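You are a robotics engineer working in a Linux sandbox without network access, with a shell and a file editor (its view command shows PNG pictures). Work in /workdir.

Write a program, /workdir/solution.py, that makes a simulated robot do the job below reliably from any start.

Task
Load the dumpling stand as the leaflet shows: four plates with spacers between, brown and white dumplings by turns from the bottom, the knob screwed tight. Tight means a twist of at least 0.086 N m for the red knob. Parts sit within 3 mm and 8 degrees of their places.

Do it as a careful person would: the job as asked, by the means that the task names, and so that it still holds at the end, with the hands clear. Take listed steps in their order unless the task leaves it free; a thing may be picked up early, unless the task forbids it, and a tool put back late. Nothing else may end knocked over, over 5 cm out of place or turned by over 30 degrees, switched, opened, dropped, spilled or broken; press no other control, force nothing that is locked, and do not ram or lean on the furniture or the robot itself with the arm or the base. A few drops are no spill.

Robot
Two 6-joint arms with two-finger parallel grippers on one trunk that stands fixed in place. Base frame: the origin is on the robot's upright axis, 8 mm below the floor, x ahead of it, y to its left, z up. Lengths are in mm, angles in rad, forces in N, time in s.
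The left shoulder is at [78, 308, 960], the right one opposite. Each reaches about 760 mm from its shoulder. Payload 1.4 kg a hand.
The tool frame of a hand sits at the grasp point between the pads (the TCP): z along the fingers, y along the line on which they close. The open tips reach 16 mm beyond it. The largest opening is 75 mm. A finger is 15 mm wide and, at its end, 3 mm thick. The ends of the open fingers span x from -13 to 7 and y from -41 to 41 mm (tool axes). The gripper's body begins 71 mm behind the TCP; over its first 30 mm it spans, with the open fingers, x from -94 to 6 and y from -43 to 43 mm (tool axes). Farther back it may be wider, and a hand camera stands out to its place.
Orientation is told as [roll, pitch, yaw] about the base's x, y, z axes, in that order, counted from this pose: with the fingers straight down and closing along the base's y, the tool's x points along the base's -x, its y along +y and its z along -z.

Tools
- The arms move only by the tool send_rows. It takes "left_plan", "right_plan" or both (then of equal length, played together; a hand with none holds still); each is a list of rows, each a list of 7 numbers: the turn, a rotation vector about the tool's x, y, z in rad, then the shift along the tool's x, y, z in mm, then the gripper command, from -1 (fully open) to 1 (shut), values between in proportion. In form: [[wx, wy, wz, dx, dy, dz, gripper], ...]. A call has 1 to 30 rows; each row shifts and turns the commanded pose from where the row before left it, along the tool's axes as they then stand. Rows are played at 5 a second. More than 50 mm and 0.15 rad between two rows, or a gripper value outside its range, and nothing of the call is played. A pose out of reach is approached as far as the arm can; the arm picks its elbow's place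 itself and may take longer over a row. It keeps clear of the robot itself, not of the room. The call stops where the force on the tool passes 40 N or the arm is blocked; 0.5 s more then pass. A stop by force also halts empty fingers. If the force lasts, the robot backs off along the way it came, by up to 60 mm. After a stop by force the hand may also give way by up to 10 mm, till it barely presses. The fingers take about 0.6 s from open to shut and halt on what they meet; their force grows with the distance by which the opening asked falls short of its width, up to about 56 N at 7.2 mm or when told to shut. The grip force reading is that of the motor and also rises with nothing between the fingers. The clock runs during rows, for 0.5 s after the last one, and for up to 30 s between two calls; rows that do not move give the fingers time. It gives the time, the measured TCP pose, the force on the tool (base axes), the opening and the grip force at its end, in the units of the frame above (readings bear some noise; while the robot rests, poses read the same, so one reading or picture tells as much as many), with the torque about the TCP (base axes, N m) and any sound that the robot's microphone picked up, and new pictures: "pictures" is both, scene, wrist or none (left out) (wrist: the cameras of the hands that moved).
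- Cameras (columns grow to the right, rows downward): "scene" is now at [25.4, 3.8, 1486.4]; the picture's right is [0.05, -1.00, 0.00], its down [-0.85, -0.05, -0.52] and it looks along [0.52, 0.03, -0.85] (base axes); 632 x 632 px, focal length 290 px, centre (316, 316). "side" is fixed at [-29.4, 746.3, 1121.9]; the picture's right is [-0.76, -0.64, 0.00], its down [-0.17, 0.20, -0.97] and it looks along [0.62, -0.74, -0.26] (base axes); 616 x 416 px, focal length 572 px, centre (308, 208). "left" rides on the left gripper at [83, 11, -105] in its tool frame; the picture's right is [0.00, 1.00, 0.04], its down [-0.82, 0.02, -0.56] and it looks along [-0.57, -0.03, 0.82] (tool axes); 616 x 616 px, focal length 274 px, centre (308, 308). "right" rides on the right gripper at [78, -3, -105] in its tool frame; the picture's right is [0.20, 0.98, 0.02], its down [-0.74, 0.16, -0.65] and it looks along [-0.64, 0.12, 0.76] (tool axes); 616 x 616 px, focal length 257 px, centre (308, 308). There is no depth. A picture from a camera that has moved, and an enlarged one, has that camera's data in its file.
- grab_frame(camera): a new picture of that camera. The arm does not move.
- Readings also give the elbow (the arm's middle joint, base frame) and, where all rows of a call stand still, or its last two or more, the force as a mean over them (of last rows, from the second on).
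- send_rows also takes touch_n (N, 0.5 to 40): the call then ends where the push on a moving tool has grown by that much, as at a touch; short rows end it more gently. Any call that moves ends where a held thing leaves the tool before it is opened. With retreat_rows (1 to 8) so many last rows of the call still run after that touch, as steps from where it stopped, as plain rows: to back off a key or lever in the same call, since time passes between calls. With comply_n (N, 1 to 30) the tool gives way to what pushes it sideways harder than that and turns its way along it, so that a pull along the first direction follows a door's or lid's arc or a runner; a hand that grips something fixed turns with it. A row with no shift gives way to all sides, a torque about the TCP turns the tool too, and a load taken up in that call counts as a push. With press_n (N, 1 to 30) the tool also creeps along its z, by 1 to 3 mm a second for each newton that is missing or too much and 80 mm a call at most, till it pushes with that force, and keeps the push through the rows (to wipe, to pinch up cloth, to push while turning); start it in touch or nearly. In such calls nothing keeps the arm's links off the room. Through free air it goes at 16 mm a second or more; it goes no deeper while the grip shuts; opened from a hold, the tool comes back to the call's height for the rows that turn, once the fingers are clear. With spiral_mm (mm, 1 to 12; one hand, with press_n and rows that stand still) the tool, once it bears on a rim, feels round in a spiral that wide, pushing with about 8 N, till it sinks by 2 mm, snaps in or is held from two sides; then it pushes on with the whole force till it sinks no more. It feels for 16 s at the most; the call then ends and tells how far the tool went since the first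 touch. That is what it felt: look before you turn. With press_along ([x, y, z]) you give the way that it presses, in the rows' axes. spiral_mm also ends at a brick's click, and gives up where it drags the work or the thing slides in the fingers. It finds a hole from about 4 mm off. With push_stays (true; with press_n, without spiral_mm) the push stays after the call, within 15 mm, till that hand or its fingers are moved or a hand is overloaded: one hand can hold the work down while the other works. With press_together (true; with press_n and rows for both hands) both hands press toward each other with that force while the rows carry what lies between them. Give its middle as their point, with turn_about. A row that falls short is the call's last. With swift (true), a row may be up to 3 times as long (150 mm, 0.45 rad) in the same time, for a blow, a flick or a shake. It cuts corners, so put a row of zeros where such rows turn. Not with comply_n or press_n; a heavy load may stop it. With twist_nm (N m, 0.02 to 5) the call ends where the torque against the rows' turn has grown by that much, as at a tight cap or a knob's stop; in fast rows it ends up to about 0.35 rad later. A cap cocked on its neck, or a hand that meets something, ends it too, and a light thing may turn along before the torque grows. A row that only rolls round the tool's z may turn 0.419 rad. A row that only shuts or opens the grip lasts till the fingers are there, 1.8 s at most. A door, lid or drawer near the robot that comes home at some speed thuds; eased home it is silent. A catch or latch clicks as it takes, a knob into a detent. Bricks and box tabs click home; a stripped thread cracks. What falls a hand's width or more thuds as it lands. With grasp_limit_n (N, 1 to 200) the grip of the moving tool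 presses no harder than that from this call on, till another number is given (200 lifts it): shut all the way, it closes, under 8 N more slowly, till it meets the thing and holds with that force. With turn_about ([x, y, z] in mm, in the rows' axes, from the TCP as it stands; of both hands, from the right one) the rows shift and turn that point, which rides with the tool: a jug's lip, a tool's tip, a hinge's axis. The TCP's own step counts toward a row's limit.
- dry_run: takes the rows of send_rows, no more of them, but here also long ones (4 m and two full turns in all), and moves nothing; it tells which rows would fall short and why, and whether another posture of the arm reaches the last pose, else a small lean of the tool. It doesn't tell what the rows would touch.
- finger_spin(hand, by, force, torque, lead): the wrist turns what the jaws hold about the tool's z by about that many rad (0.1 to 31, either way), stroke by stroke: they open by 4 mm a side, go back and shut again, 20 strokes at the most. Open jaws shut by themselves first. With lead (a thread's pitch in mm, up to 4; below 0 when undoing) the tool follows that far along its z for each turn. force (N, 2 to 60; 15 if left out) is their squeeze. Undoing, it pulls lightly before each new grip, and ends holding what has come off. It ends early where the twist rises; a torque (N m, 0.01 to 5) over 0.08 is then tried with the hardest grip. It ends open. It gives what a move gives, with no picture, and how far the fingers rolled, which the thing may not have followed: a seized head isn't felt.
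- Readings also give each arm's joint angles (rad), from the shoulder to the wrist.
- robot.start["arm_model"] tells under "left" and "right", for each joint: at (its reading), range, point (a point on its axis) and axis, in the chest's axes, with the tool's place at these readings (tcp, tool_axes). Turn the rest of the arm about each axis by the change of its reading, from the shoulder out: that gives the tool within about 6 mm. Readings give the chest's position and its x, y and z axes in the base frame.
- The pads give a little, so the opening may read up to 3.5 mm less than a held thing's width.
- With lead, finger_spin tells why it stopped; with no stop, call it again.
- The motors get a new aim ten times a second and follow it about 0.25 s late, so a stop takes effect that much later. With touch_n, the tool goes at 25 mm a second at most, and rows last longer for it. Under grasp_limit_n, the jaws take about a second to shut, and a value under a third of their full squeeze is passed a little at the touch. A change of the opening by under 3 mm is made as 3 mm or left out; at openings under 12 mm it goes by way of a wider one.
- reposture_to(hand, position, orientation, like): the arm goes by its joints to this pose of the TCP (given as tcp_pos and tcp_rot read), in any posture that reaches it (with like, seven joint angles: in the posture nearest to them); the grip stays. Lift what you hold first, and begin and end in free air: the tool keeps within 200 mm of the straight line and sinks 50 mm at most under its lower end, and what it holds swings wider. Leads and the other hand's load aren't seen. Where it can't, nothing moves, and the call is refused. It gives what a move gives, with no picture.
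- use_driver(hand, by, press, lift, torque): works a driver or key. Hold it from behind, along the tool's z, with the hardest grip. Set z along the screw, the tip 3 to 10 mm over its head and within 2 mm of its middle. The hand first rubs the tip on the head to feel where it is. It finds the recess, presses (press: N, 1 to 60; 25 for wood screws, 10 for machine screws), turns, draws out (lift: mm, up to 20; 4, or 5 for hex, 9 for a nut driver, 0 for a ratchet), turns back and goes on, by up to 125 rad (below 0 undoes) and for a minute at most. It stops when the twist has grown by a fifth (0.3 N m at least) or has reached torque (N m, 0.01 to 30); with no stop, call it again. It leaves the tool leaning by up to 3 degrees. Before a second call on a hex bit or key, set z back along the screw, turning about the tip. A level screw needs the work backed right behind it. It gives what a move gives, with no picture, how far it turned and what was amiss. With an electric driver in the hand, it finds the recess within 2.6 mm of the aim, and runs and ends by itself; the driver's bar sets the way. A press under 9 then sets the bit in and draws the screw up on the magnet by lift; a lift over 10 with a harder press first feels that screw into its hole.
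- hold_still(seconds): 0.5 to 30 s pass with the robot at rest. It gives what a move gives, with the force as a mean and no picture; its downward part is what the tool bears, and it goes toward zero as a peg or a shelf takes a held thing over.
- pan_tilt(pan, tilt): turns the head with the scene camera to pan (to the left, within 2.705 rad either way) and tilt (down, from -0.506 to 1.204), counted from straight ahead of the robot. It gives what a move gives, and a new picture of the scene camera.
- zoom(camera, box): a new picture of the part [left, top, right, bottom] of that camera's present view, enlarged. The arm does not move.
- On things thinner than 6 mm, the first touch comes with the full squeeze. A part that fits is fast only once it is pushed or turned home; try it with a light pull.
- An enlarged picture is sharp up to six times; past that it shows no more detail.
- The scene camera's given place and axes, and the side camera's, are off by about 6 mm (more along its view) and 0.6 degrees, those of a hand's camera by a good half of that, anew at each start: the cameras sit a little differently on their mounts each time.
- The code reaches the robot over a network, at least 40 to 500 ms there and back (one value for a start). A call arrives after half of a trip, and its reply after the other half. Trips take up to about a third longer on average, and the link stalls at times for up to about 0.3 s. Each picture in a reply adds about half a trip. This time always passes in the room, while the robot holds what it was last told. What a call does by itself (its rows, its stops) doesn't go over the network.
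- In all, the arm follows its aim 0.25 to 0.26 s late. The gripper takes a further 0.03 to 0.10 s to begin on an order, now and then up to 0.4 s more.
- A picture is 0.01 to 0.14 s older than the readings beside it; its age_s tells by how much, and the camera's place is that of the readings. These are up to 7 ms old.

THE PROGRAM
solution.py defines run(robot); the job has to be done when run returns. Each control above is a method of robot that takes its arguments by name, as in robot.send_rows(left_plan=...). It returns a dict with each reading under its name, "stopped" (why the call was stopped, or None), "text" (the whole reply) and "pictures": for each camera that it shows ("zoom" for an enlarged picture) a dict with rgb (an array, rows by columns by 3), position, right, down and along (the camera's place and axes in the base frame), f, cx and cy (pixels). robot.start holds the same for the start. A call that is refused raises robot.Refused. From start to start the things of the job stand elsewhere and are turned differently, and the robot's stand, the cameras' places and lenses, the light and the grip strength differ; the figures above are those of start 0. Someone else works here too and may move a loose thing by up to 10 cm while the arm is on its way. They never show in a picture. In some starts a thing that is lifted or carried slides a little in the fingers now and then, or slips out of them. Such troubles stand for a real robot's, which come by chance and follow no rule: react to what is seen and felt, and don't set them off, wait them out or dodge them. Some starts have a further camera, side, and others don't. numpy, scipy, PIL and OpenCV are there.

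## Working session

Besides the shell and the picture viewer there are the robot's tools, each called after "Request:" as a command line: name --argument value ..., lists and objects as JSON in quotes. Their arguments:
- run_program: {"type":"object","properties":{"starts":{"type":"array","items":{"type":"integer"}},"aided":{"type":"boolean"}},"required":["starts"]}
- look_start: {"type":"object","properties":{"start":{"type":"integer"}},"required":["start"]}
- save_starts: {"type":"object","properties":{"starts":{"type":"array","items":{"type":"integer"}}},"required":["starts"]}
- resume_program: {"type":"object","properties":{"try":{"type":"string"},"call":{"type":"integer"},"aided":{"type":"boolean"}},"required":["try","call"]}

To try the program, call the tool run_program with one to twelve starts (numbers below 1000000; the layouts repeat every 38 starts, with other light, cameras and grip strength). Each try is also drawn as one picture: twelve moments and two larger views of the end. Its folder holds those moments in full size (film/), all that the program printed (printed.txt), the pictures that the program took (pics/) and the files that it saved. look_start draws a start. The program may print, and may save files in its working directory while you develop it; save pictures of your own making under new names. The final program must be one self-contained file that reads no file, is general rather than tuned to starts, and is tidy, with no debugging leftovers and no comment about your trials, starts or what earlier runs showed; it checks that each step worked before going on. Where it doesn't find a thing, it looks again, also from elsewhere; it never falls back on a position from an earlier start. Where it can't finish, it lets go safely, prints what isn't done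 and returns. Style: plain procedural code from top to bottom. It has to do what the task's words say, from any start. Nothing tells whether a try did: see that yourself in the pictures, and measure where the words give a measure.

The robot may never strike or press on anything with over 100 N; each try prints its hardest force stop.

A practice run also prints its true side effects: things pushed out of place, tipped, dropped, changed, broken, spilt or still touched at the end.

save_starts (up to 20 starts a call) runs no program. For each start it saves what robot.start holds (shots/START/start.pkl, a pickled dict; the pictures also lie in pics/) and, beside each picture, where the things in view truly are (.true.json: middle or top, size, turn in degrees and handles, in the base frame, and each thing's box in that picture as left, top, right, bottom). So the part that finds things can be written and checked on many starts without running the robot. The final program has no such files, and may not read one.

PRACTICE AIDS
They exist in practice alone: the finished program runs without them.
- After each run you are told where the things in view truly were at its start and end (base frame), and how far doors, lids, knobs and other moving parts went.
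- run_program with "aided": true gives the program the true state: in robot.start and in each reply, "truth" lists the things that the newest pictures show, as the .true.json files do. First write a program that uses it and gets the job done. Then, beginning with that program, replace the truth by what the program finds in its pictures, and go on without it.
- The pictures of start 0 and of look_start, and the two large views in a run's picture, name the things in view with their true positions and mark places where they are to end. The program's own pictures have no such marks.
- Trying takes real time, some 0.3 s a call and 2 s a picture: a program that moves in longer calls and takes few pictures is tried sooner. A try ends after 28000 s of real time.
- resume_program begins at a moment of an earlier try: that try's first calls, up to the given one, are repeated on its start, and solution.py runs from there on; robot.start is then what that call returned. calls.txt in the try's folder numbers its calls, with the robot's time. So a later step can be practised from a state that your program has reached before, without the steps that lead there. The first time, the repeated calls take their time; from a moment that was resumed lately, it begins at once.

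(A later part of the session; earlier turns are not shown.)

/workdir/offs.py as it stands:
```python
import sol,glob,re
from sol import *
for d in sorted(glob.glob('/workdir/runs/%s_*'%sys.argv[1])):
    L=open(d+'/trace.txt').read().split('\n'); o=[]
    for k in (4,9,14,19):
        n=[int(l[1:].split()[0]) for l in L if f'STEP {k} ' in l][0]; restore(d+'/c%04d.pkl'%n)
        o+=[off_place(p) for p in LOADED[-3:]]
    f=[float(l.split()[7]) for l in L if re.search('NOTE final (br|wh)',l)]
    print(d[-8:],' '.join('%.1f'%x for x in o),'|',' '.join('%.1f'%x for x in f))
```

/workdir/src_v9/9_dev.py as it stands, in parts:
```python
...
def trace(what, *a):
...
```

```bash
cd /workdir; cat > tb.sh <<'EOF'
#!/bin/bash
for d in /workdir/runs/$1_*; do t=$d/trace.txt; echo "== $(basename $d): $(grep -c REDO $t) redo, $(grep -c CAUGHT $t) caught, $(grep -c CREPT $t) crept"; grep -E "TROUBLE|TEXT" $t | grep -v "TEXT.*held thing left" | cut -c1-110 | head -${2:-8}; done
EOF
chmod +x tb.sh; ./tb.sh 060; python3 fin3.py 060 | grep -E "\(|\["; (cd /tmp; python3 - 060 < /workdir/offs.py)
```

```text
== 060_start101: 0 redo, 0 caught, 0 crept
[578 822s] NOTE TROUBLE the left arm was stopped: stopped in row 6 (left hand): the held thing left the tool; 
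== 060_start78: 0 redo, 0 caught, 0 crept
== 060_start80: 0 redo, 0 caught, 0 crept
[68 133s] NOTE TROUBLE the dumpling does not lie as it seemed to 
[85 164s] NOTE TROUBLE the dumpling does not lie as it seemed to 
== 060_start81: 0 redo, 0 caught, 0 crept
[1056 1503s] NOTE TROUBLE the held dumpling or the stand is not where it should be 
== 060_start82: 0 redo, 0 caught, 0 crept
== 060_start85: 1 redo, 1 caught, 0 crept
== 060_start86: 0 redo, 0 caught, 0 crept
[616 930s] NOTE TROUBLE the spacer is not where it was 
== 060_start87: 0 redo, 0 caught, 0 crept
== 060_start90: 0 redo, 0 caught, 0 crept
== 060_start91: 0 redo, 0 caught, 0 crept
[74 169s] NOTE TROUBLE the dumpling is not where it was 
== 060_start93: 0 redo, 0 caught, 0 crept
== 060_start99: 0 redo, 0 caught, 0 crept
[67 126s] NOTE TROUBLE the left arm was stopped: stopped in row 13 (left hand): the held thing left the tool; 
[903 1296s] NOTE TROUBLE no spacer can be reached 
[935 1353s] NOTE TROUBLE the fingers did not get hold of the spacer 
83 [-0.16  0.    0.06  9.12] [0.45 0.45 0.1  0.26] [1.  1.  1.  1.  1.1 1.1 1.3 1.3 1.4 1.5]
start101 0.6 0.9 0.1 1.2 0.6 0.4 1.4 0.6 0.8 0.3 0.3 0.8 | 0.6 0.9 0.5 2.4 0.4 0.3 1.0 0.6 1.0 0.3 0.7 1.1
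_start78 0.3 0.6 1.2 0.6 0.8 0.4 1.2 0.5 0.6 0.8 0.3 0.3 | 0.7 0.8 1.5 0.8 1.0 0.8 1.0 0.5 0.9 0.8 0.7 0.4
_start80 0.8 0.9 0.5 0.1 0.2 0.6 0.9 0.6 0.2 0.6 0.1 0.5 | 1.4 1.0 0.9 1.6 0.2 0.5 0.9 0.3 0.4 0.2 0.4 0.7
_start81 0.6 0.6 0.8 0.8 0.2 0.4 0.3 0.7 1.3 0.6 0.3 0.4 | 0.6 0.8 0.3 0.9 0.1 0.4 0.4 0.8 1.6 0.2 0.5 0.8
_start82 0.4 0.4 0.9 1.0 0.4 0.6 1.1 0.2 0.7 0.5 1.1 0.1 | 0.5 0.8 0.3 1.2 0.1 0.6 0.9 0.3 0.6 0.2 1.2 0.3
_start85 0.5 0.7 0.7 0.6 0.4 0.3 0.4 0.1 0.3 0.8 0.9 0.5 | 0.7 0.5 0.4 0.9 0.4 0.4 0.4 0.8 0.9 0.5 1.0 0.8
_start86 0.2 0.4 0.1 0.2 1.3 0.8 0.6 0.3 1.3 0.3 0.2 0.8 | 0.3 0.3 0.3 0.3 1.2 1.3 0.7 0.5 1.2 0.8 0.6 0.1
_start87 0.8 0.7 0.6 0.8 0.4 0.6 0.4 0.3 0.7 0.8 0.4 0.6 | 0.9 1.3 0.3 0.5 0.5 0.5 1.1 0.2 0.7 0.1 0.3 0.6
_start90 0.7 0.7 0.6 0.7 0.8 0.7 0.8 0.5 0.3 0.4 0.4 0.9 | 0.6 0.9 0.6 3.8 0.8 0.8 0.8 1.0 0.4 1.3 0.6 0.6
_start91 0.6 0.6 0.7 0.5 0.2 0.5 0.9 0.7 0.3 0.6 0.9 0.5 | 0.6 0.6 0.7 1.0 0.6 0.6 1.1 0.6 0.3 0.9 0.4 0.1
_start93 1.1 0.9 0.4 0.9 0.1 0.5 0.8 0.9 1.0 1.0 0.8 0.7 | 1.9 1.1 0.4 1.4 0.1 0.5 0.7 1.3 1.1 1.6 1.4 1.3
_start99 0.5 1.0 0.7 1.2 0.4 0.4 1.1 0.1 0.2 0.6 0.1 0.5 | 0.6 0.7 0.6 1.4 0.8 0.4 1.2 0.8 0.4 0.8 0.7 0.2
```

```bash
cd /workdir; ls; wc -l src/*; cat mk.sh final.sh tb.sh tr.sh
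```

```text
C0.pkl
C13.pkl
C4.pkl
C8.pkl
V4.pkl
__pycache__
an.py
ba1.py
base.py
cal1.py
cal2.py
cal3.py
dev.py
dims.py
drift.py
ed.py
fake.py
fin.py
fin2.py
fin3.py
final.sh
fk.py
fl.py
fs.py
gs.py
kin.py
kn.sh
mk.sh
mont.py
mr.py
offs.py
pics
rel.py
rel2.py
replay.py
rp.py
runs
shots
sm.sh
solution.py
src
src_v1
src_v2
src_v3
src_v4
src_v5
src_v6
src_v7
src_v8
src_v9
start0
sv.py
t1.py
t10.py
t2.py
t3.py
t4.py
t5.py
t6.py
t7.py
t8.py
t9.py
tb.sh
tr.sh
vis0.py
x1.py
  219 src/1_geometry.py
  183 src/2_model.py
  381 src/3_vision.py
  230 src/4_motion.py
  898 src/5_task.py
   61 src/9_dev.py
 1972 total
#!/bin/sh
cat /workdir/src/[1-9]_*.py "$@" > /workdir/solution.py
#!/bin/sh
cat /workdir/src/[1-5]_*.py | grep -v -E '^\s*trace\(' | sed 's/for n in range(int(MOST_TURNS/for _ in range(int(MOST_TURNS/' > /workdir/solution.py
python3 -m py_compile /workdir/solution.py && awk 'length>120{print "long", NR}' /workdir/solution.py; grep -n -E '[^.]trace|DEV|nm\(' /workdir/solution.py; python3 -m pyflakes /workdir/solution.py 2>&1 | head; wc -l /workdir/solution.py
#!/bin/bash
for d in /workdir/runs/$1_*; do t=$d/trace.txt; echo "== $(basename $d): $(grep -c REDO $t) redo, $(grep -c CAUGHT $t) caught, $(grep -c CREPT $t) crept"; grep -E "TROUBLE|TEXT" $t | grep -v "TEXT.*held thing left" | cut -c1-110 | head -${2:-8}; done
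#!/bin/bash
# tr.sh run from to [exclude-regex]
awk -v a=$2 -v b=$3 '{ if (match($0,/^\[[0-9]+/)) n=substr($0,2,RLENGTH-1)+0; if (n>=a && n<=b) print }' /workdir/runs/$1/trace.txt | grep -v -E "taken|joints allow|${4:-@@@}" | cut -c1-${W:-170}
```

```bash
cd /workdir; cat src/5_task.py
```

```text
# ---------------------------------------------------------------- getting to know the scene

def park(robot, side):
    travel(robot, side, shift(230, 470 * SIDE[side], 1030) @ attitude(40 * DEG * SIDE[side], 15 * DEG))


def view(robot, side, point, distance, swing, tilt, other_at=()):
    """Brings an empty hand's camera to about that view of a point, clear of where the other hand is and will be."""
    around = surroundings(side, 75, other_at=[where(ARMS[OTHER[side]]), *other_at])
    options = []
    for far, aside, lean in itertools.product((0, 40, 80, 120, 160, -40), (0, -12, 12, -24, 24), (0, -10, 10, 20)):
        T = (shift(*point) @ attitude(radial(side, point) - SIDE[side] * (swing + aside) * DEG, (tilt + lean) * DEG)
             @ shift(.34 * (distance + far) - 83, 0, 105 - .94 * (distance + far)))
        options.append((3 * clearance(around, T, 30) - abs(far) / 4 - abs(aside) - lean ** 2 / 10, T))
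    ARMS[side]['grip'] = -1
    travel(robot, side, max(options, key=lambda option: option[0])[1])


def watch(robot, side, other_at=()):
    view(robot, side, on_rod(110 + 10 * len(tiers())), 350, 30, 42, other_at)


def doubt_stand(slack=2):
    """After a touch the stand may stand a little elsewhere, and its plates may have turned or tipped."""
    stand = MODEL['stand']
    T = where(stand)
    attach(stand, MODEL['board'], shift(*T[:2, 3], 0) @ turn(2, bearing(T[:3, 0])), [slack, slack, .7, .003, .003, .02])
    for plate in tiers():
        loosen(plate, np.array([.1, .1, .05, .01, .01, .02]) * (2.5 if plate is tiers()[-1] else 1))


def survey(robot):
    """Looks the table over with the arms aside, and finds every part that is not where it was."""
    stand = MODEL['stand']
    for side in SIDE:
        park(robot, side)
    regions = [np.array([450, y, 750]) for y in (0, 230, -230, 450, -450)]
    if 'home' in stand:
        regions[0] = on_rod(30)
    pictures = [snap(robot, 'scene', region, 540) for region in regions]
    if LOADED and match(pictures[0], tiers()[-1])[0] < .55:
        doubt_stand(10)
        steps = range(-110, 111, 22)
        seek(pictures[0], stand, [shift(x, y, 0) for x in steps for y in steps], [stand] + LOADED[-5:])
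        find_turn(pictures[0], tiers()[-1], -np.pi, np.pi)
    for part in PARTS:
        part.update(seen=False, doubts=0)
    for picture in pictures:
        study(picture)
    for part in parts(state='loose'):
        if not confirmed(part):
            part['state'] = 'missing'
    if LOADED:
        stand['state'] = 'loose'
    find_missing(pictures)
    for side, region in zip(itertools.cycle(SIDE), regions[:1] + regions):
        if parts(state='missing') and not held(side):
            view(robot, side, region, 350, 0, 10)
            picture = snap(robot, side, region, 540)
            study(picture)
            find_missing([picture])
            park(robot, side)
    find_tray(pictures)
    if stand['state'] == 'missing':
        raise RuntimeError('the stand is nowhere to be seen')


def find_turn(picture, node, low, high):
    """Finds how far, between two angles, the stand or its top plate has turned."""
    loosen(node, [0, 0, 0, 0, 0, .06])
    moves = [turn(2, angle) for angle in np.linspace(low, high, int(abs(high - low) / (8 * DEG)) + 2)]
    plates = tiers()[-2:] if node is MODEL['stand'] else [node]
    seek(picture, node, moves, plates + [part for plate in plates for part in load_of(plate)])


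def calibrate(robot):
    """Has each hand look at the parts from several postures, which shows up the errors of its arm and camera."""
    for side in SIDE:
        pictures = []
        for offset, distance, swing, tilt in (((-40, 60, 0), 330, 0, 25), ((-60, 280, 0), 250, -30, 20),
                                              ((-40, -80, 0), 250, -25, 35), ((0, 120, 0), 230, 35, 40)):
            view(robot, side, on_rod(0) + np.multiply(offset, (1, SIDE[side], 1)), distance, swing, tilt)
            pictures.append(snap(robot, side))
            study(pictures[-1])
        find_fingertips(pictures)
        watch(robot, side)
        look(robot, [side])
    for part in parts(state='loose'):
        part['home'][:2] = middle(part)[:2]
        if part['doubts'] > 2:
            del part['home']


# ---------------------------------------------------------------- choosing grips

PAD = shift(-1, 0, -10)
GRIP_HEIGHT = {'stand': 188.5, 'plate': 22, 'spacer': 19.5, 'dumpling': 18, 'knob': 34}
GRIP_WIDTH = {'stand': 8, 'plate': 18, 'spacer': 18, 'dumpling': 33.5, 'knob': 31}
GRIP_FORCE = {'stand': 200, 'plate': 40, 'spacer': 25, 'dumpling': .88, 'knob': 30}
JAW_STEP, TOUCH = 3, .22
TILTS = {'stand': (55, 70, 85), 'plate': (54.5, 53, 50, 45, 30, 10, -20), 'spacer': (54.5, 53, 50, 45, 30, 10, -20),
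         'dumpling': (45, 50, 40, 55, 30, 0, -20, -30), 'knob': (52, 57, 45, 30, 10, -20)}
SWINGS = np.arange(-100, 101, 10) * DEG


def heading_of(T):
    return bearing(T[:3, 1]) - np.pi / 2


def gripping(part, heading, tilt):
    """The tool pose that has a part between the pads, the fingertips 8.5 mm lower but off its floor."""
    T = sized(where(part))
    point = apply(T, [0, 0, GRIP_HEIGHT[part['kind']]])
    if lean_of(where(part)) > 25 * DEG and part['kind'] != 'knob':
        point = middle(part) + [0, 0, 3]
    return shift(*point) @ shift(0, 0, 6 * (np.cos(tilt) + abs(np.sin(tilt))) - 8.5) @ attitude(heading, tilt) @ PAD


def resting(kind, point, heading, lean):
    """The pose of a part that rests on a point, upright or with a lean toward the heading."""
    T = turn(2, heading) @ turn(1, lean)
    if abs(lean) > 10 * DEG:
        corners = apply(sized(T), np.vstack([body['corners'] for body in SOLIDS[kind]]))
        T = shift(*-corners[:, :2].mean(0), -corners[:, 2].min()) @ T
    return shift(*point) @ T


def placing(kind, in_hand, point, heading, lean):
    """The tool pose that brings a held part to rest in that way."""
    return resting(kind, point, heading, lean) @ turn(2, -heading_of(inv(in_hand))) @ inv(in_hand)


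def ease(around, poses, enough=10):
    """How good a set of poses is: by free room, by distance from the joints' limits and by a straight wrist."""
    room = min(clearance(around, T, enough) for T in poses)
    margin = min(joints_for(around['side'], T)[1] for T in poses)
    swing = wrap(heading_of(poses[0]) - radial(around['side'], poses[0][:3, 3]))
    score = room + 3 * min(room - 3, 0) + 15 * min(margin, .35) - 2 * swing ** 2
    return score + RNG.normal(0, max(MODEL['troubles'] - 1, 0)) if room > 0 else -np.inf


def spot(point, lift=35, lean=0, headings=()):
    """A target: the point on which a part is to rest, from how high it comes down, how far it leans and which way."""
    return {'point': point, 'lift': lift, 'lean': lean * DEG, 'headings': headings}


def best_heading(side, part, in_hand, target):
    """The score and the heading with which a part so held is best lowered onto a target."""
    kind, point = part['kind'], target['point']
    ignore = [part] + (LOADED if kind == 'stand' else tiers() if point[2] > on_rod(COLLAR_TOP)[2] else [])
    around = surroundings(side, GRIP_WIDTH[kind] * MODEL['scale'] + 7, ignore=ignore, other_at=[])
    options = []
    for heading in target['headings'] or radial(side, point) + SWINGS:
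        T = placing(kind, in_hand, point, heading, target['lean'])
        askew = wrap(bearing((T @ in_hand)[:3, 0]) - radial('right', point), 120 * DEG) * (kind == 'plate')
        options.append((ease(around, [T, raised(T, target['lift'])]) - 8 * abs(askew), heading))
    return max(options)


def best_grip(choices, targets):
    """The part, arm, heading, tilt and target that serve best, or None. What the tiers will hem in goes first."""
    best, found = -np.inf, None
    for part, side in itertools.product(choices, SIDE):
        kind = part['kind']
        around = surroundings(side, GRIP_WIDTH[kind] * MODEL['scale'] + 12, ignore=[part] + tiers() * on_stand(part))
        tilts, headings = TILTS[kind], radial(side, middle(part)) + SWINGS
        if lean_of(where(part)) > 25 * DEG:
            tilts, headings = range(-55, 56, 10), bearing(where(part)[:3, 2]) + np.array([0, np.pi])
        across = max(0, -SIDE[side] * (middle(part) - on_rod(0))[1] - 80) / 5
        urgent = 1.5 * max(0, 105 - norm(middle(part) - on_rod(0)))
        for tilt in np.array(tilts) * DEG:
            picks = [(ease(around, [T, raised(T, 30)]) + urgent - across - 6 * (tilt < 35 * DEG), heading, T)
                     for heading in headings for T in [gripping(part, heading, tilt)]]
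            for first, heading, T in sorted(picks, key=lambda pick: -pick[0])[:8 if kind == 'plate' else 2]:
                for target in targets if first + 15.3 > best else []:
                    score = first + best_heading(side, part, inv(T) @ where(part), target)[0]
                    if score > best:
                        best, found = score, (part, side, heading, tilt, target)
    trace('plan', best, found)
    return found


def on_stand(part):
    return bool(norm((middle(part) - on_rod(0))[:2]) < RADIUS['plate'] and middle(part)[2] > on_rod(25)[2])


def room_at(point, newcomer):
    """The distance from a point on the board to the nearest other loose part, less the overhang of a loaded stand."""
    def overhang(part):
        kinds = part['kind'], newcomer['kind']
        return ('stand' in kinds) * (12 if 'plate' in kinds else 23)

    return min([norm(point[:2] - middle(part)[:2]) - RADIUS[part['kind']] - overhang(part)
                for part in parts(state='loose') if part is not newcomer] + [999])


def free_places(part):
    """The places that this part, or one as large, has left free, the nearest first."""
    homes = [apply(where(MODEL['board']), other['home']) for other in PARTS
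             if 'home' in other and RADIUS[other['kind']] >= RADIUS[part['kind']]]
    homes = [home for home in homes if room_at(home, part) > .9 * RADIUS[part['kind']]]
    return sorted(homes, key=lambda home: norm(home - middle(part)) + abs(home[0] - 400))


def handy(part, T, target):
    """Whether the part could be brought to the target if it had that pose."""
    pose = part['pose']
    part['pose'] = inv(where(part['on'])) @ T
    grip = best_grip([part], [target])
    part['pose'] = pose
    return bool(grip)


def stopover(choices, target):
    """A grip that stands a part up at a free place, or else lays it there, to go on to the target. Or None."""
    kind, detours = choices[0]['kind'], []
    for leans, part in itertools.product([[0]] + [[22, -22]] * (kind == 'dumpling'), choices):
        for point in free_places(part):
            grip = best_grip([part], [spot(point, lean=lean) for lean in leans])
            if grip and handy(part, shift(*point), target):
                return grip
    for part in choices * (kind != 'plate'):
        for point, heading in itertools.product(free_places(part)[:6], RNG.permutation(18) * 20 * DEG):
            grip = best_grip([part], [spot(point, 35, 90, [heading]), spot(point, 35, -90, [heading + np.pi])])
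            poses = [resting(kind, point, heading + rolled * DEG, 90 * DEG) for rolled in (-15, 0, 15)]
            if grip and all(handy(part, T, target) for T in poses):
                return grip
            detours += [grip] if grip else []
    return detours[RNG.integers(len(detours))] if detours else None


# ---------------------------------------------------------------- picking and placing

def forget(part):
    """Has a part looked for anew. At its old place only a hand's camera will be believed."""
    MODEL['vacant'].append(middle(part))
    part['state'] = 'missing'


def behold(robot, side, part):
    """Whether a part shows where it should: to a hand's camera or, if something is in the way, to the others."""
    part = tiers()[-1] if part is MODEL['stand'] and LOADED else part
    part['doubts'] = 0
    look(robot, [side])
    if not part['seen']:
        look(robot, [OTHER[side], 'scene'], middle(part), 300)
    return confirmed(part)


def squeeze(robot, side):
    """The grip force as a mean of several readings, more of them if there is any."""
    readings = [ARMS[side]['squeeze']]
    while len(readings) < (6 if max(readings) > TOUCH else 3):
        readings.append(take_readings(robot.hold_still(seconds=.5))[side + '_gripper_force'])
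    trace('note', 'squeeze', ARMS[side]['gap'] - 34.5 * MODEL['scale'], readings)
    return np.mean(readings)


def pinch(robot, side, width):
    """Takes a soft part by one least step of the jaws. It begins just clear of the part, as else it would dent it."""
    arm = ARMS[side]
    rest = [arm['q'] + arm['sag']] * 3

    def ask(gap):
        arm['grip'] = 1 - gap / 37.5
        with contextlib.suppress(RuntimeError):
            send(robot, side, rest, grasp_limit_n=200)

    begin = width + 3.8
    for attempt in range(9):
        ask(begin + JAW_STEP)
        ask(arm['gap'] - .72 * JAW_STEP)
        clear = squeeze(robot, side) < TOUCH
        begin = arm['gap'] + (-1 if clear else 1)
        if clear:
            ask(arm['gap'] - .72 * JAW_STEP)
            if squeeze(robot, side) > GRIP_FORCE['dumpling'] - .025 * attempt:
                return True
    return False


def clamp(robot, side, kind):
    """Shuts the fingers on a hard part, a second time if a stop has halted them. Gives whether they hold it."""
    arm, width = ARMS[side], GRIP_WIDTH[kind] * MODEL['scale']
    for _ in range(2):
        set_fingers(robot, side, 0, GRIP_FORCE[kind])
        trace('note', 'gap', arm['gap'], width, arm['squeeze'])
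        if arm['gap'] < width + 3 or arm['squeeze'] > 1:
            return .7 * width < arm['gap'] < width + 3
        set_fingers(robot, side, max(width + 15, arm['gap'] + 4))
    return False


def pick(robot, part, side, heading, tilt):
    arm, kind = ARMS[side], part['kind']
    width = GRIP_WIDTH[kind] * MODEL['scale']
    arm['grip'] = 1 - (width + 15) / 37.5
    T = gripping(part, heading, tilt)
    out = (way_out(surroundings(side, width + 15, ignore=[part]), T) - T)[:3, 3]

    def goal(share):
        return shift(*share * out) @ gripping(part, heading, tilt)

    travel(robot, side, goal(1))
    loosen(part, np.r_[2 * norm(where(part)[:2, :3], axis=0), 0, 0, .03])
    if not behold(robot, side, part):
        forget(part)
        raise RuntimeError(f'the {kind} is not where it was')
    if kind == 'dumpling' and find_axis(snap(robot, side, middle(part), 200), part):
        behold(robot, side, part)
        raise RuntimeError('the dumpling does not lie as it seemed to')
    if MODEL['troubles'] < 2 and any(other['doubts'] > 1.5 for other in parts(state='loose')):
        raise RuntimeError('something has been moved')
    glide(robot, side, goal(.45))
    settle(robot, side, goal(.45), 2, 3)
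    glide(robot, side, raised(goal(0), 3), 4)
    behold(robot, side, part)
    settle(robot, side, goal(0), .9, .7)
    if not (pinch(robot, side, width) if kind == 'dumpling' else clamp(robot, side, kind)):
< truncated lines 322-572 >
...ces)


def well_angle(plate, index):
    """Where a well lies round the rod, counted from the side that faces the right arm."""
    return wrap(bearing(well_point(plate, index) - where(plate)[:3, 3]) - radial('right', on_rod(0)) - np.pi)


def poking(plate, angle, swing, tilt):
    """The right tool's pose that has its shut fingertips on the floor of a well at that angle."""
    toward = radial('right', on_rod(0))
    point = apply(shift(*where(plate)[:3, 3]) @ sized(turn(2, toward + angle)), [-WELL_RING - 5, 0, WELL_FLOOR])
    return shift(*point) @ attitude(toward + swing, tilt) @ shift(-6, 0, -15)


def plan_sweep(plate, sweep):
    """The swing and tilt of the hand for each angle of a sweep, changing gently and clear of rod and parts."""
    around = surroundings('right', 0, ignore=LOADED, other_at=[])
    holds = np.array(list(itertools.product(range(-48, 49, 6), range(40, 56, 3)))) * DEG
    change = (((holds - holds[:, None]) / [14 * DEG, 8 * DEG]) ** 2).sum(2)
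    costs, plans = np.zeros(len(holds)), [[]] * len(holds)
    for angle in sweep:
        room = np.array([clearance(around, raised(poking(plate, angle, *hold), 2)) for hold in holds])
        plans = [plans[before] + [hold] for before, hold in zip((costs + change).argmin(1), holds)]
        costs = (costs + change).min(1) + np.exp(np.minimum(10 - room, 40) / 2.5) + .3 * holds[:, 0] ** 2
    return np.array(plans[costs.argmin()])


def turn_plate(robot, plate, index, goal):
    """Turns the top plate with the right hand's shut fingertips in an empty well."""
    angle = well_angle(plate, index)
    sweep = np.linspace(*sorted([angle, goal]), int(abs(goal - angle) / (8 * DEG)) + 2)
    holds = plan_sweep(plate, sweep)

    def pose(at, height=0):
        return raised(poking(plate, at, *(np.interp(at, sweep, column) for column in holds.T)), height)

    watch(robot, 'left', [pose(at, height) for at in sweep for height in (0, 50)])
    ARMS['right']['grip'] = 1
    travel(robot, 'right', pose(angle, 40))
    look(robot, SIDE, middle(plate), 200)
    if not plate['seen']:
        raise RuntimeError('the top plate is not where it was')
    glide(robot, 'right', pose(angle, 5), 5)
    settle(robot, 'right', pose(angle, 2), 2, 1.2)
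    trace('note', 'drag', [round(min(clearance(surroundings('right', 0, ignore=LOADED), pose(a, h)) for a in np.linspace(angle, goal, 10))) for h in (2, 45)], (holds.T / DEG).round().astype(int).tolist())
    for _ in range(6):
        left = np.clip(goal - well_angle(plate, index), -70 * DEG, 70 * DEG)
        trace('note', 'turn left', left / DEG, 'slip', (angle - well_angle(plate, index)) / DEG)
        if abs(left) < 2 * DEG or abs(angle - well_angle(plate, index)) > 25 * DEG:
            break
        arc = np.linspace(angle, angle + left, int(abs(left) / (3 * DEG)) + 3)
        follow(robot, 'right', [pose(at) for at in np.r_[angle, angle, arc]], learn=0, push=.8)
        angle += left
        doubt_stand()
        picture = snap(robot, 'left', middle(plate), 200)
        find_turn(picture, plate, 0, left)
        study(picture)
    glide(robot, 'right', raised(where(ARMS['right']), 45))
    for part in load_of(plate):
        loosen(part, [1.2, 1.2, 0, 0, 0, 0])
    inspect(robot)
    if not plate['seen']:
        raise RuntimeError('the top plate did not turn as it should')


def take_back(robot, plate, part, empty):
    """Counts a dumpling as not yet set in, and turns it into reach by an empty well. Gives its well."""
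    if abs(well_angle(plate, part['well'])) > 90 * DEG:
        turn_plate(robot, plate, empty, -np.sign(well_angle(plate, empty)) * 60 * DEG)
    plate['redone'] += 1
    part['state'] = 'loose'
    LOADED[:] = [other for other in LOADED if other is not part]
    return part['well']


def present_well(robot, plate):
    """Turns the next well into reach; before the last dumpling, in line with the wells below."""
    empty = {0, 1, 2} - {part['well'] for part in load_of(plate)}
    for _ in range(4):
        in_line = -60 * DEG + wrap(well_angle(tiers()[0], 0) + CREEP + 60 * DEG, 120 * DEG) * (len(tiers()) > 1)
        goal, allowed = np.clip(in_line, -72 * DEG, -48 * DEG), 10 * DEG
        if len(empty) == 1:
            goal = min(in_line + 120 * DEG * (in_line < -45 * DEG), 75 * DEG)
            allowed = (2.5 if len(tiers()) > 1 else 10) * DEG
        index = min(empty, key=lambda i: abs(well_angle(plate, i) - .3 * goal))
        if any(map(on_stand, parts(state='loose'))):
            break
        for part in load_of(plate):
            if off_place(part) > 2.1 + .3 * plate['redone']:
                trace('note', 'CREPT', off_place(part))
                return take_back(robot, plate, part, index)
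        if abs(well_angle(plate, index) - goal) < allowed:
            break
        turn_plate(robot, plate, index, goal)
    return index


def lower_into_well(robot, side, part, hold, index):
    plate = tiers()[-1]

    def goal(height):
        return placing(part['kind'], part['pose'], well_point(plate, index) + [0, 0, height], *hold)

    travel(robot, side, goal(35))
    sight(robot, side, part, well_point(plate, index), 200)
    glide(robot, side, goal(6), 4)
    sight(robot, side, part, well_point(plate, index), 200)
    for allowed in (.7, .8, 1, 1.2):
        settle(robot, side, goal(1.8), .5, .9)
        rest = ease_off(robot, side)
        sight(robot, side, part, well_point(plate, index), 200)
        trace('note', 'hover', (goal(1.8) - where(ARMS[side]))[:3, 3])
        if plate['seen'] and norm((goal(1.8) - where(ARMS[side]))[:3, 3] * [1, 1, .4]) < allowed:
            break
    rest_on(part, plate)
    part['pose'] = shift(*part['pose'][:2, 3], WELL_FLOOR)
    let_go(robot, side, rest)


def set_in(robot, kind, colour):
    """Sets a dumpling into a well of the top plate, and anew if it is not in the middle."""
    plate = tiers()[-1]
    index = plate['next'] = plate['next'] if parts(state='held') else present_well(robot, plate)
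    for allowed in (1.4, 1.7, 2):
        side, part, hold = fetch(robot, kind, colour, spot(well_point(plate, index)))
        lower_into_well(robot, side, part, hold, index)
        inspect(robot)
        find_axis(snap(robot, side, middle(part), 200), part)
        trace('note', 'placed', part['seen'], off_place(part), part['pose'][2, 3], lean_of(part['pose']) / DEG, 'REDO' * bool(off_place(part) > allowed))
        if not part['seen'] or lean_of(part['pose']) > 6 * DEG:
            break
        if off_place(part) < allowed + .1 * MODEL['troubles']:
            part['well'] = index
            return part
    raise RuntimeError('the dumpling does not sit in the middle of its well')


# ---------------------------------------------------------------- the knob

TIGHT = .086
MOST_TURNS = 12


def set_knob(robot, kind, colour):
    side, knob, hold = fetch(robot, kind, colour, spot(on_rod(ROD_TOP - 8)))
    start_on_rod(robot, side, knob, hold)
    drop_on_rod(knob)
    let_go(robot, side)
    inspect(robot)
    trace('note', 'placed', knob['seen'], knob['pose'][:3, 3], level(knob), lean_of(knob['pose']) / DEG)
    if not knob['seen']:
        raise RuntimeError('the knob does not sit on the rod')
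    return knob


def plan_strokes(knob):
    """The arm, the tilt and the run of headings that turn the knob farthest clockwise in one stroke."""
    options = []
    for side, tilt in itertools.product(SIDE, np.arange(50, 76, 5) * DEG):
        around = surroundings(side, 60, ignore=[knob, MODEL['stand']], other_at=[])
        headings = radial(side, on_rod(0)) + np.arange(65, -66, -5) * DEG
        poses = [gripping(knob, heading, tilt) for heading in headings]
        free = [clearance(around, T) > 8 and margin > .15 and agility(q) > .36
                for T in poses for q, margin in [joints_for(side, T)]]
        for usable, group in itertools.groupby(zip(free, headings), key=lambda pair: pair[0]):
            stroke = [heading for _, heading in group]
            options.append((usable * len(stroke) - tilt, side, tilt, stroke))
    return max(options)[1:]


def turn_knob(robot, side, knob, path, push):
    """Turns the gripped knob under a push. Gives the angle by which the stand turned along, and the twist read."""
    before = bearing(where(tiers()[-2])[:3, 0])
    reply = follow(robot, side, path, learn=0, push=push)
    doubt_stand()
    loosen(MODEL['stand'], [0, 0, 0, .01, .01, 0])
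    loosen(knob, [.2, .2, .5, .005, .005, 0])
    picture = snap(robot, OTHER[side], on_rod(130), 280)
    find_turn(picture, MODEL['stand'], 0, wrap(heading_of(path[-1]) - heading_of(path[0])))
    study(picture)
    along = wrap(before - bearing(where(tiers()[-2])[:3, 0]))
    trace('note', 'knob turned', heading_of(path[-1]) / DEG, 'along', along / DEG, 'level', level(knob), 'lean', lean_of(where(MODEL['stand'])) / DEG, 'M', reply[side + '_moment'])
    return along, reply[side + '_moment'][2]


def grip_knob(robot, side, knob, heading, tilt):
    """Opens the fingers round the knob, swings them to a heading and shuts them."""
    set_fingers(robot, side, 60)
    swing = np.linspace(heading + wrap(heading_of(where(ARMS[side])) - heading), heading, 22)
    follow(robot, side, [gripping(knob, h, tilt) for h in swing])
    anchor(robot, side)
    doubt_stand()
    look(robot, SIDE, on_rod(130), 280)
    if not knob['seen']:
        raise RuntimeError('the knob is no longer on the rod')
    settle(robot, side, gripping(knob, heading, tilt), .9, 1.5)
    if not clamp(robot, side, 'knob'):
        raise RuntimeError('the fingers did not get hold of the knob')


def screw_down(robot, knob):
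    """Screws the knob onto the top plate's hub and on, until the twist drags the pressed-down stand along."""
    side, tilt, stroke = plan_strokes(knob)
    swing = stroke[0] - stroke[-1]
    trace('note', 'strokes', side, tilt / DEG, np.degrees(stroke)[[0, -1]])
    watch(robot, OTHER[side], [gripping(knob, heading, tilt) for heading in stroke[::2]])
    travel(robot, side, raised(gripping(knob, stroke[0], tilt), 20) @ shift(0, 0, -25))
    glide(robot, side, gripping(knob, stroke[0], tilt))
    dragged = firm = 0
    for n in range(int(MOST_TURNS * 2 * np.pi / swing)):
        grip_knob(robot, side, knob, stroke[0], tilt)
        trace('step', 20, n)
        path = [gripping(knob, heading, tilt) for heading in stroke]
        piece, push = (3, 7) if level(knob) < stack_height() + 1.6 else (13, 3)
        for first in range(0, len(path) - 1, piece):
            along, twist = turn_knob(robot, side, knob, path[first:first + piece + 1], push)
            flat = lean_of(where(MODEL['stand'])) < .7 * DEG
            dragged += along * (along > 2 * DEG and (flat or twist > 1.5 * TIGHT))
            firm = firm + 1 if twist > 2 * TIGHT else firm * (twist > TIGHT)
            if dragged > 5 * DEG and level(knob) > stack_height() + 3:
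                grip_knob(robot, side, knob, stroke[-1], tilt)
                turn_knob(robot, side, knob, [gripping(knob, heading, tilt) for heading in stroke[:-21:-1]], 0)
                raise RuntimeError('the knob jams above its seat')
            if firm > 1 and (min(along, dragged) > 3 * DEG or twist > 4.5 * TIGHT) or dragged > 25 * DEG:
                let_go(robot, side)
                return
    raise RuntimeError('the knob does not come tight')


# ---------------------------------------------------------------- the job

STEPS = [step for colour in ('brown', 'white', 'brown', 'white')
         for step in [('plate', 'steel')] + [('dumpling', colour)] * 3 + [('spacer', 'black')]]
STEPS[-1] = ('knob', 'red')
TRIES = 8


def free_hands(robot):
    """Feels what the hands still hold, lets go of what is on the rod, and draws back from what is near."""
    for side, arm in ARMS.items():
        anchor(robot, side)
        for part in held(side):
            lost = squeeze(robot, side) < TOUCH if part['kind'] == 'dumpling' else not clamp(robot, side, part['kind'])
            if over_rod(part) and MODEL['stand']['doubts'] < 1.5 and (lost or level(part) < ROD_TOP - 3):
                drop_on_rod(part)
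            elif lost:
                rest_on(part, MODEL['board'])
                part['state'] = 'missing'
        if arm['gap'] < 40 and not held(side):
            set_fingers(robot, side, arm['gap'] + 9)
        if clearance(surroundings(side, arm['gap']), where(arm)) < 15:
            back_off(robot, side)


def recover(robot):
    free_hands(robot)
    if MODEL['stand']['state'] == 'held':
        put_back(robot, MODEL['stand'])
    doubt_stand()
    survey(robot)


def persist(robot, action):
    """Does a step. After a mishap it frees the hands, looks where everything is, and does it again."""
    for troubles in range(TRIES):
        MODEL['troubles'] = troubles
        trace('step', len(LOADED), *(STEPS[len(LOADED)] if action is add_part else []))
        try:
            if troubles or any(part['doubts'] > 2 for part in parts(state='loose')):
                recover(robot)
            return action(robot)
        except (RuntimeError, ValueError, robot.Refused) as trouble:
            trace('note', 'TROUBLE', trouble, '' if isinstance(trouble, RuntimeError) else traceback.format_exc())
            reason = str(trouble)
    raise RuntimeError(reason)


def add_part(robot):
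    kind, colour = STEPS[len(LOADED)]
    make_room(robot)
    if kind == 'dumpling':
        part = set_in(robot, kind, colour)
    elif kind == 'knob':
        part = left_on_rod(robot, kind) or set_knob(robot, kind, colour)
        screw_down(robot, part)
    else:
        part = left_on_rod(robot, kind) or thread(robot, kind, colour)
    part['state'] = 'placed'
    LOADED.append(part)
    MODEL['vacant'].clear()


def load(robot):
    while len(LOADED) < len(STEPS):
        persist(robot, add_part)
    persist(robot, inspect)
    for part in LOADED:
        trace('note', 'final', nm(part), part['seen'], part['doubts'], off_place(part), lean_of(where(part)) / DEG)
        if part['doubts'] > 2 or off_place(part) > 3:
            print(f"Not sure: a {part['colour']} {part['kind']} may be out of its place.")


def withdraw(robot):
    """Puts down what is held and takes the hands clear."""
    free_hands(robot)
    for part in parts(state='held'):
        put_back(robot, part)
    for side in SIDE:
        park(robot, side)


def run(robot):
    build_model(robot.start)
    picture = take_readings(robot.pan_tilt(pan=0, tilt=1))['pictures']['scene']
    attach(CAMERAS['scene'], None, read_camera(picture), [5, 5, 8, .01, .01, .01])
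    try:
        persist(robot, survey)
        persist(robot, calibrate)
        load(robot)
    except RuntimeError as trouble:
        undone = ', '.join(f'{colour} {kind}' for kind, colour in STEPS[len(LOADED):])
        print(f"Stopped, as {trouble}. Not done: {undone or 'the last check'}.")
    try:
        withdraw(robot)
    except (RuntimeError, ValueError, robot.Refused) as trouble:
        print(f'The hands may not be clear: {trouble}.')
```

```bash
cd /workdir; sed -n 318,575p src/5_task.py
```

```text
    glide(robot, side, raised(goal(0), 3), 4)
    behold(robot, side, part)
    settle(robot, side, goal(0), .9, .7)
    if not (pinch(robot, side, width) if kind == 'dumpling' else clamp(robot, side, kind)):
        raise RuntimeError(f'the fingers did not get hold of the {kind}')
    in_hand = inv(where(arm)) @ where(part)
    in_hand = shift(0, -apply(sized(in_hand), [0, 0, GRIP_HEIGHT[kind]])[1], 0) @ in_hand
    attach(part, arm, in_hand, [1, 1, .7, .03, .03, .05]).update(state='held', side=side)
    glide(robot, side, raised(where(arm), 30))
    if kind == 'dumpling' and squeeze(robot, side) < TOUCH:
        raise RuntimeError('the dumpling has slipped out')
    if LOADED and on_stand(part):
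        doubt_stand()
        find_turn(snap(robot, OTHER[side], middle(tiers()[-1]), 200), tiers()[-1], -30 * DEG, 30 * DEG)
    picture = snap(robot, side)
    if kind == 'plate':
        seek(picture, part, [turn(2, angle * DEG) for angle in range(-24, 25, 6)], [part])
    study(picture)


def rest_on(part, parent):
    attach(part, parent, inv(where(parent)) @ where(part), [1.5, 1.5, 2, .04, .04, .05])['state'] = 'loose'


def let_go(robot, side, rest=None):
    """Opens the fingers a little and draws them off."""
    set_fingers(robot, side, ARMS[side]['gap'] + 9, rest=rest)
    back_off(robot, side)


def back_off(robot, side):
    arm = ARMS[side]
    glide(robot, side, way_out(surroundings(side, arm['gap'], held(side)), where(arm)))


def stand_confirmed():
    bases = [MODEL['stand']] + tiers()[-1:]
    return any(map(confirmed, bases)) and all(base['doubts'] < 1.5 for base in bases)


def sight(robot, side, part, point, width):
    """Measures a held part, which may have slid in the fingers, against the stand."""
    for slack in (1, 3, 6):
        loosen(part, slack * np.array([.7, .7, 1, .025, .025, .025]))
        loosen(MODEL['stand'], [slack - 1, slack - 1, 0, 0, 0, 0])
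        look(robot, [side, OTHER[side]], point, width)
        if confirmed(part) and stand_confirmed():
            return
    raise RuntimeError(f"the held {part['kind']} or the stand is not where it should be")


def set_down(robot, side, part, target):
    """Puts the held part down on the board."""
    heading = best_heading(side, part, part['pose'], target)[1]
    goal = placing(part['kind'], part['pose'], target['point'], heading, target['lean'])
    travel(robot, side, raised(goal, 35))
    loosen(part, [1, 1, 1, .03, .03, .03])
    look(robot, [side])
    goal = placing(part['kind'], part['pose'], target['point'], heading, target['lean'])
    glide(robot, side, raised(goal, 8), 4)
    settle(robot, side, raised(goal, 3), 3, 1)
    dip(robot, side, 4)
    rest_on(part, MODEL['board'])
    let_go(robot, side)
    MODEL['vacant'].clear()
    if target['lean']:
        part['state'] = 'missing'


def set_aside(robot, choices, target):
    """Moves one of the parts to where it can be gripped better."""
    grip = stopover(choices, target)
    if not grip:
        for part in choices:
            forget(part)
        raise RuntimeError(f"no {choices[0]['kind']} can be reached")
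    pick(robot, *grip[:4])
    set_down(robot, grip[1], grip[0], grip[4])
    survey(robot)


def make_room(robot):
    """Moves the stand, as little as will do, if it is out of an arm's reach or hemmed in."""
    stand = MODEL['stand']

    def fits(point, spare):
        far = max(norm(point[:2] - where(arm['on'])[:2, 3]) for arm in ARMS.values())
        rim = norm(MODEL['tray'][:, :2] - point[:2], axis=1).min(initial=999)
        return (far < 668 - spare and point[0] < stand['home'][0] + 40 - spare
                and room_at(point, stand) > 58 + spare and (rim > 62 or spare <= 0))

    leeway = max(0, 22 - 5 * MODEL['troubles']) if LOADED or parts(state='held') else 0
    if not (fits(on_rod(0), -leeway) or any(map(on_stand, parts(state='loose')))):
        for part in parts(state='held'):
            put_back(robot, part)
            survey(robot)
        steps = sorted(itertools.product(range(-160, 101, 5), range(-120, 121, 5), [0]), key=norm)
        points = (on_rod(0) + step for spare in (10, 3) for step in steps if fits(on_rod(0) + step, spare))
        grip = best_grip([stand], [spot(point) for point in itertools.islice(points, 1)])
        if grip:
            pick(robot, *grip[:4])
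            set_down(robot, grip[1], stand, grip[4])
            inspect(robot, 5)


def inspect(robot, slack=2):
    """Looks at the stand with both hands."""
    for side in sorted(SIDE, key=lambda side: norm(where(ARMS[side])[:2, 3] - on_rod(0)[:2])):
        watch(robot, side)
    doubt_stand(slack)
    for part in parts(kind='dumpling', state='placed'):
        loosen(part, [.5, .5, 0, 0, 0, 0])
    look(robot, SIDE, on_rod(95), 260)
    for plate in (tiers() + threaded('plate'))[-1:]:
        if not plate['seen']:
            find_turn(snap(robot, 'left', middle(plate), 200), plate, -np.pi, np.pi)
            look(robot, SIDE, on_rod(95), 260)


def fetch(robot, kind, colour, target):
    """Gets such a part into a hand so that it can go to the target. Gives arm, part, and heading and lean."""
    for _ in range(5):
        for part in parts(state='held'):
            options = []
            for lean in target['lean'] + np.array([0, .03, -.03]):
                score, heading = best_heading(part['side'], part, part['pose'], dict(target, lean=lean))
                options.append((score - 100 * abs(lean), heading, lean))
            score, *hold = max(options)
            trace('note', 'hold', score, np.degrees(hold), 'tilt', 180 - lean_of(part['pose']) / DEG)
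            if score > -np.inf:
                T = placing(kind, part['pose'], target['point'], *hold)
                watch(robot, OTHER[part['side']], [raised(T, up) for up in np.linspace(0, target['lift'] + 20, 4)])
                return part['side'], part, hold
            put_back(robot, part)
            survey(robot)
        choices = parts(kind=kind, colour=colour, state='loose')
        choices = [part for part in choices if on_stand(part)] or choices
        if not choices:
            raise RuntimeError(f'no further {colour} {kind} is to be seen')
        for side in SIDE:
            watch(robot, side)
            anchor(robot, side)
        grip = best_grip(choices, [target])
        if grip:
            pick(robot, *grip[:4])
        else:
            set_aside(robot, choices, target)
    raise RuntimeError(f'no {kind} can be brought to the stand')


def put_back(robot, part):
    targets = [spot(point, lean=lean) for point in free_places(part)[:4] for lean in (0, 90, -90)]
    set_down(robot, part['side'], part, max(targets, key=lambda target: best_heading(
        part['side'], part, part['pose'], target)[0] - 30 * abs(target['lean'])))


# ---------------------------------------------------------------- loading the stand

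CREEP = 2.5 * DEG  # a plate is dragged clockwise by about this much when the part above it is turned


def level(part):
    return apply(inv(sized(where(MODEL['stand']))), where(part)[:3, 3])[2]


def over_rod(part):
    return part['kind'] != 'stand' and norm(where(part)[:3, 3] - on_rod(level(part))) < 6


def stack_height():
    return COLLAR_TOP + sum(HEIGHT[part['kind']] for part in LOADED if part['kind'] in ('plate', 'spacer'))


def drop_on_rod(part):
    """Notes that a part which has left the fingers on the rod should have slid down to its seat."""
    knob = part['kind'] == 'knob'
    turned = bearing((inv(where(MODEL['stand'])) @ where(part))[:3, 0])
    seat = shift(0, 0, (ROD_TOP - 8 if knob else stack_height()) * MODEL['scale']) @ turn(2, turned)
    attach(part, MODEL['stand'], seat, [.4, .4, 1 + knob, .02, .02, .08]).update(state='loose', doubts=0)


def left_on_rod(robot, kind):
    """The part that an interrupted step has already got onto the rod, or None."""
    for part in threaded(kind):
        inspect(robot)
        if not part['seen']:
            part['state'] = 'missing'
            raise RuntimeError(f'the {kind} is not on the rod')
        return part
    return None


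def start_on_rod(robot, side, part, hold):
    """Brings the held part's hole over the rod's tip, and feels that it goes on."""
    def goal(height):
        return placing(part['kind'], part['pose'], on_rod(ROD_TOP + height), *hold)

    travel(robot, side, goal(22))
    sight(robot, side, part, on_rod(130), 280)
    for _ in range(5):
        settle(robot, side, goal(7), .9, 2)
        sight(robot, side, part, on_rod(ROD_TOP), 170)
        settle(robot, side, goal(2.5), .5, 1.5)
        dip(robot, side, 17)
        trace('note', 'dip', level(part) - ROD_TOP, (where(part)[:3, 3] - on_rod(ROD_TOP))[:2])
        if level(part) < ROD_TOP - (5 if part['kind'] == 'knob' else 8) and over_rod(part):
            return
        dip(robot, side, -16)
        doubt_stand()
    raise RuntimeError(f"the {part['kind']} does not go onto the rod")


def lower_on_rod(robot, side, part, hold, height):
    """Guides the held part down the rod, lifting and centring it where it catches. Gives whether it got there."""
    def goal(at):
        return placing(part['kind'], part['pose'], on_rod(at), *hold)

    for _ in range(5):
        first = max(min(level(part), THREAD_END) - 12, height + 1)
        for stage in np.linspace(first, height + 1, int((first - height) / 32) + 2):
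            glide(robot, side, goal(stage), 3)
            if level(part) > min(stage + 12, THREAD_END - 3):
                break
        trace('note', 'lowered', level(part) - height, 'CAUGHT' * bool(level(part) > height + 7), level(part))
        if level(part) < height + 7:
            return True
        settle(robot, side, goal(level(part) + 5), .9, 2, 4)
        doubt_stand()
        sight(robot, side, part, middle(part), 260)
    return False


def thread(robot, kind, colour):
    """Lowers a plate or a spacer down the rod."""
    height = stack_height()
    side, part, hold = fetch(robot, kind, colour, spot(on_rod(height), ROD_TOP + 22 - height, -1))
    start_on_rod(robot, side, part, hold)
    lowered = lower_on_rod(robot, side, part, hold, height)
    drop_on_rod(part)
    let_go(robot, side)
    inspect(robot)
    trace('note', 'placed', part['seen'], part['pose'][:2, 3], level(part) - height, lean_of(part['pose']) / DEG)
    if part['doubts'] > .5 or not (part['seen'] or lowered):
        raise RuntimeError(f'the {kind} does not sit on the stand')
    return part


def well_point(plate, index):
    return apply(sized(where(plate)) @ WELLS[index], [0, 0, WELL_FLOOR])


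def off_place(part):
    """How far a part on the stand is from the middle of its well, or else from the rod."""
    places = [MODEL['scale'] * well[:2, 3] for well in WELLS] if part['kind'] == 'dumpling' else [0]
    return min(norm(part['pose'][:2, 3] - place) for place in places)


def well_angle(plate, index):
```

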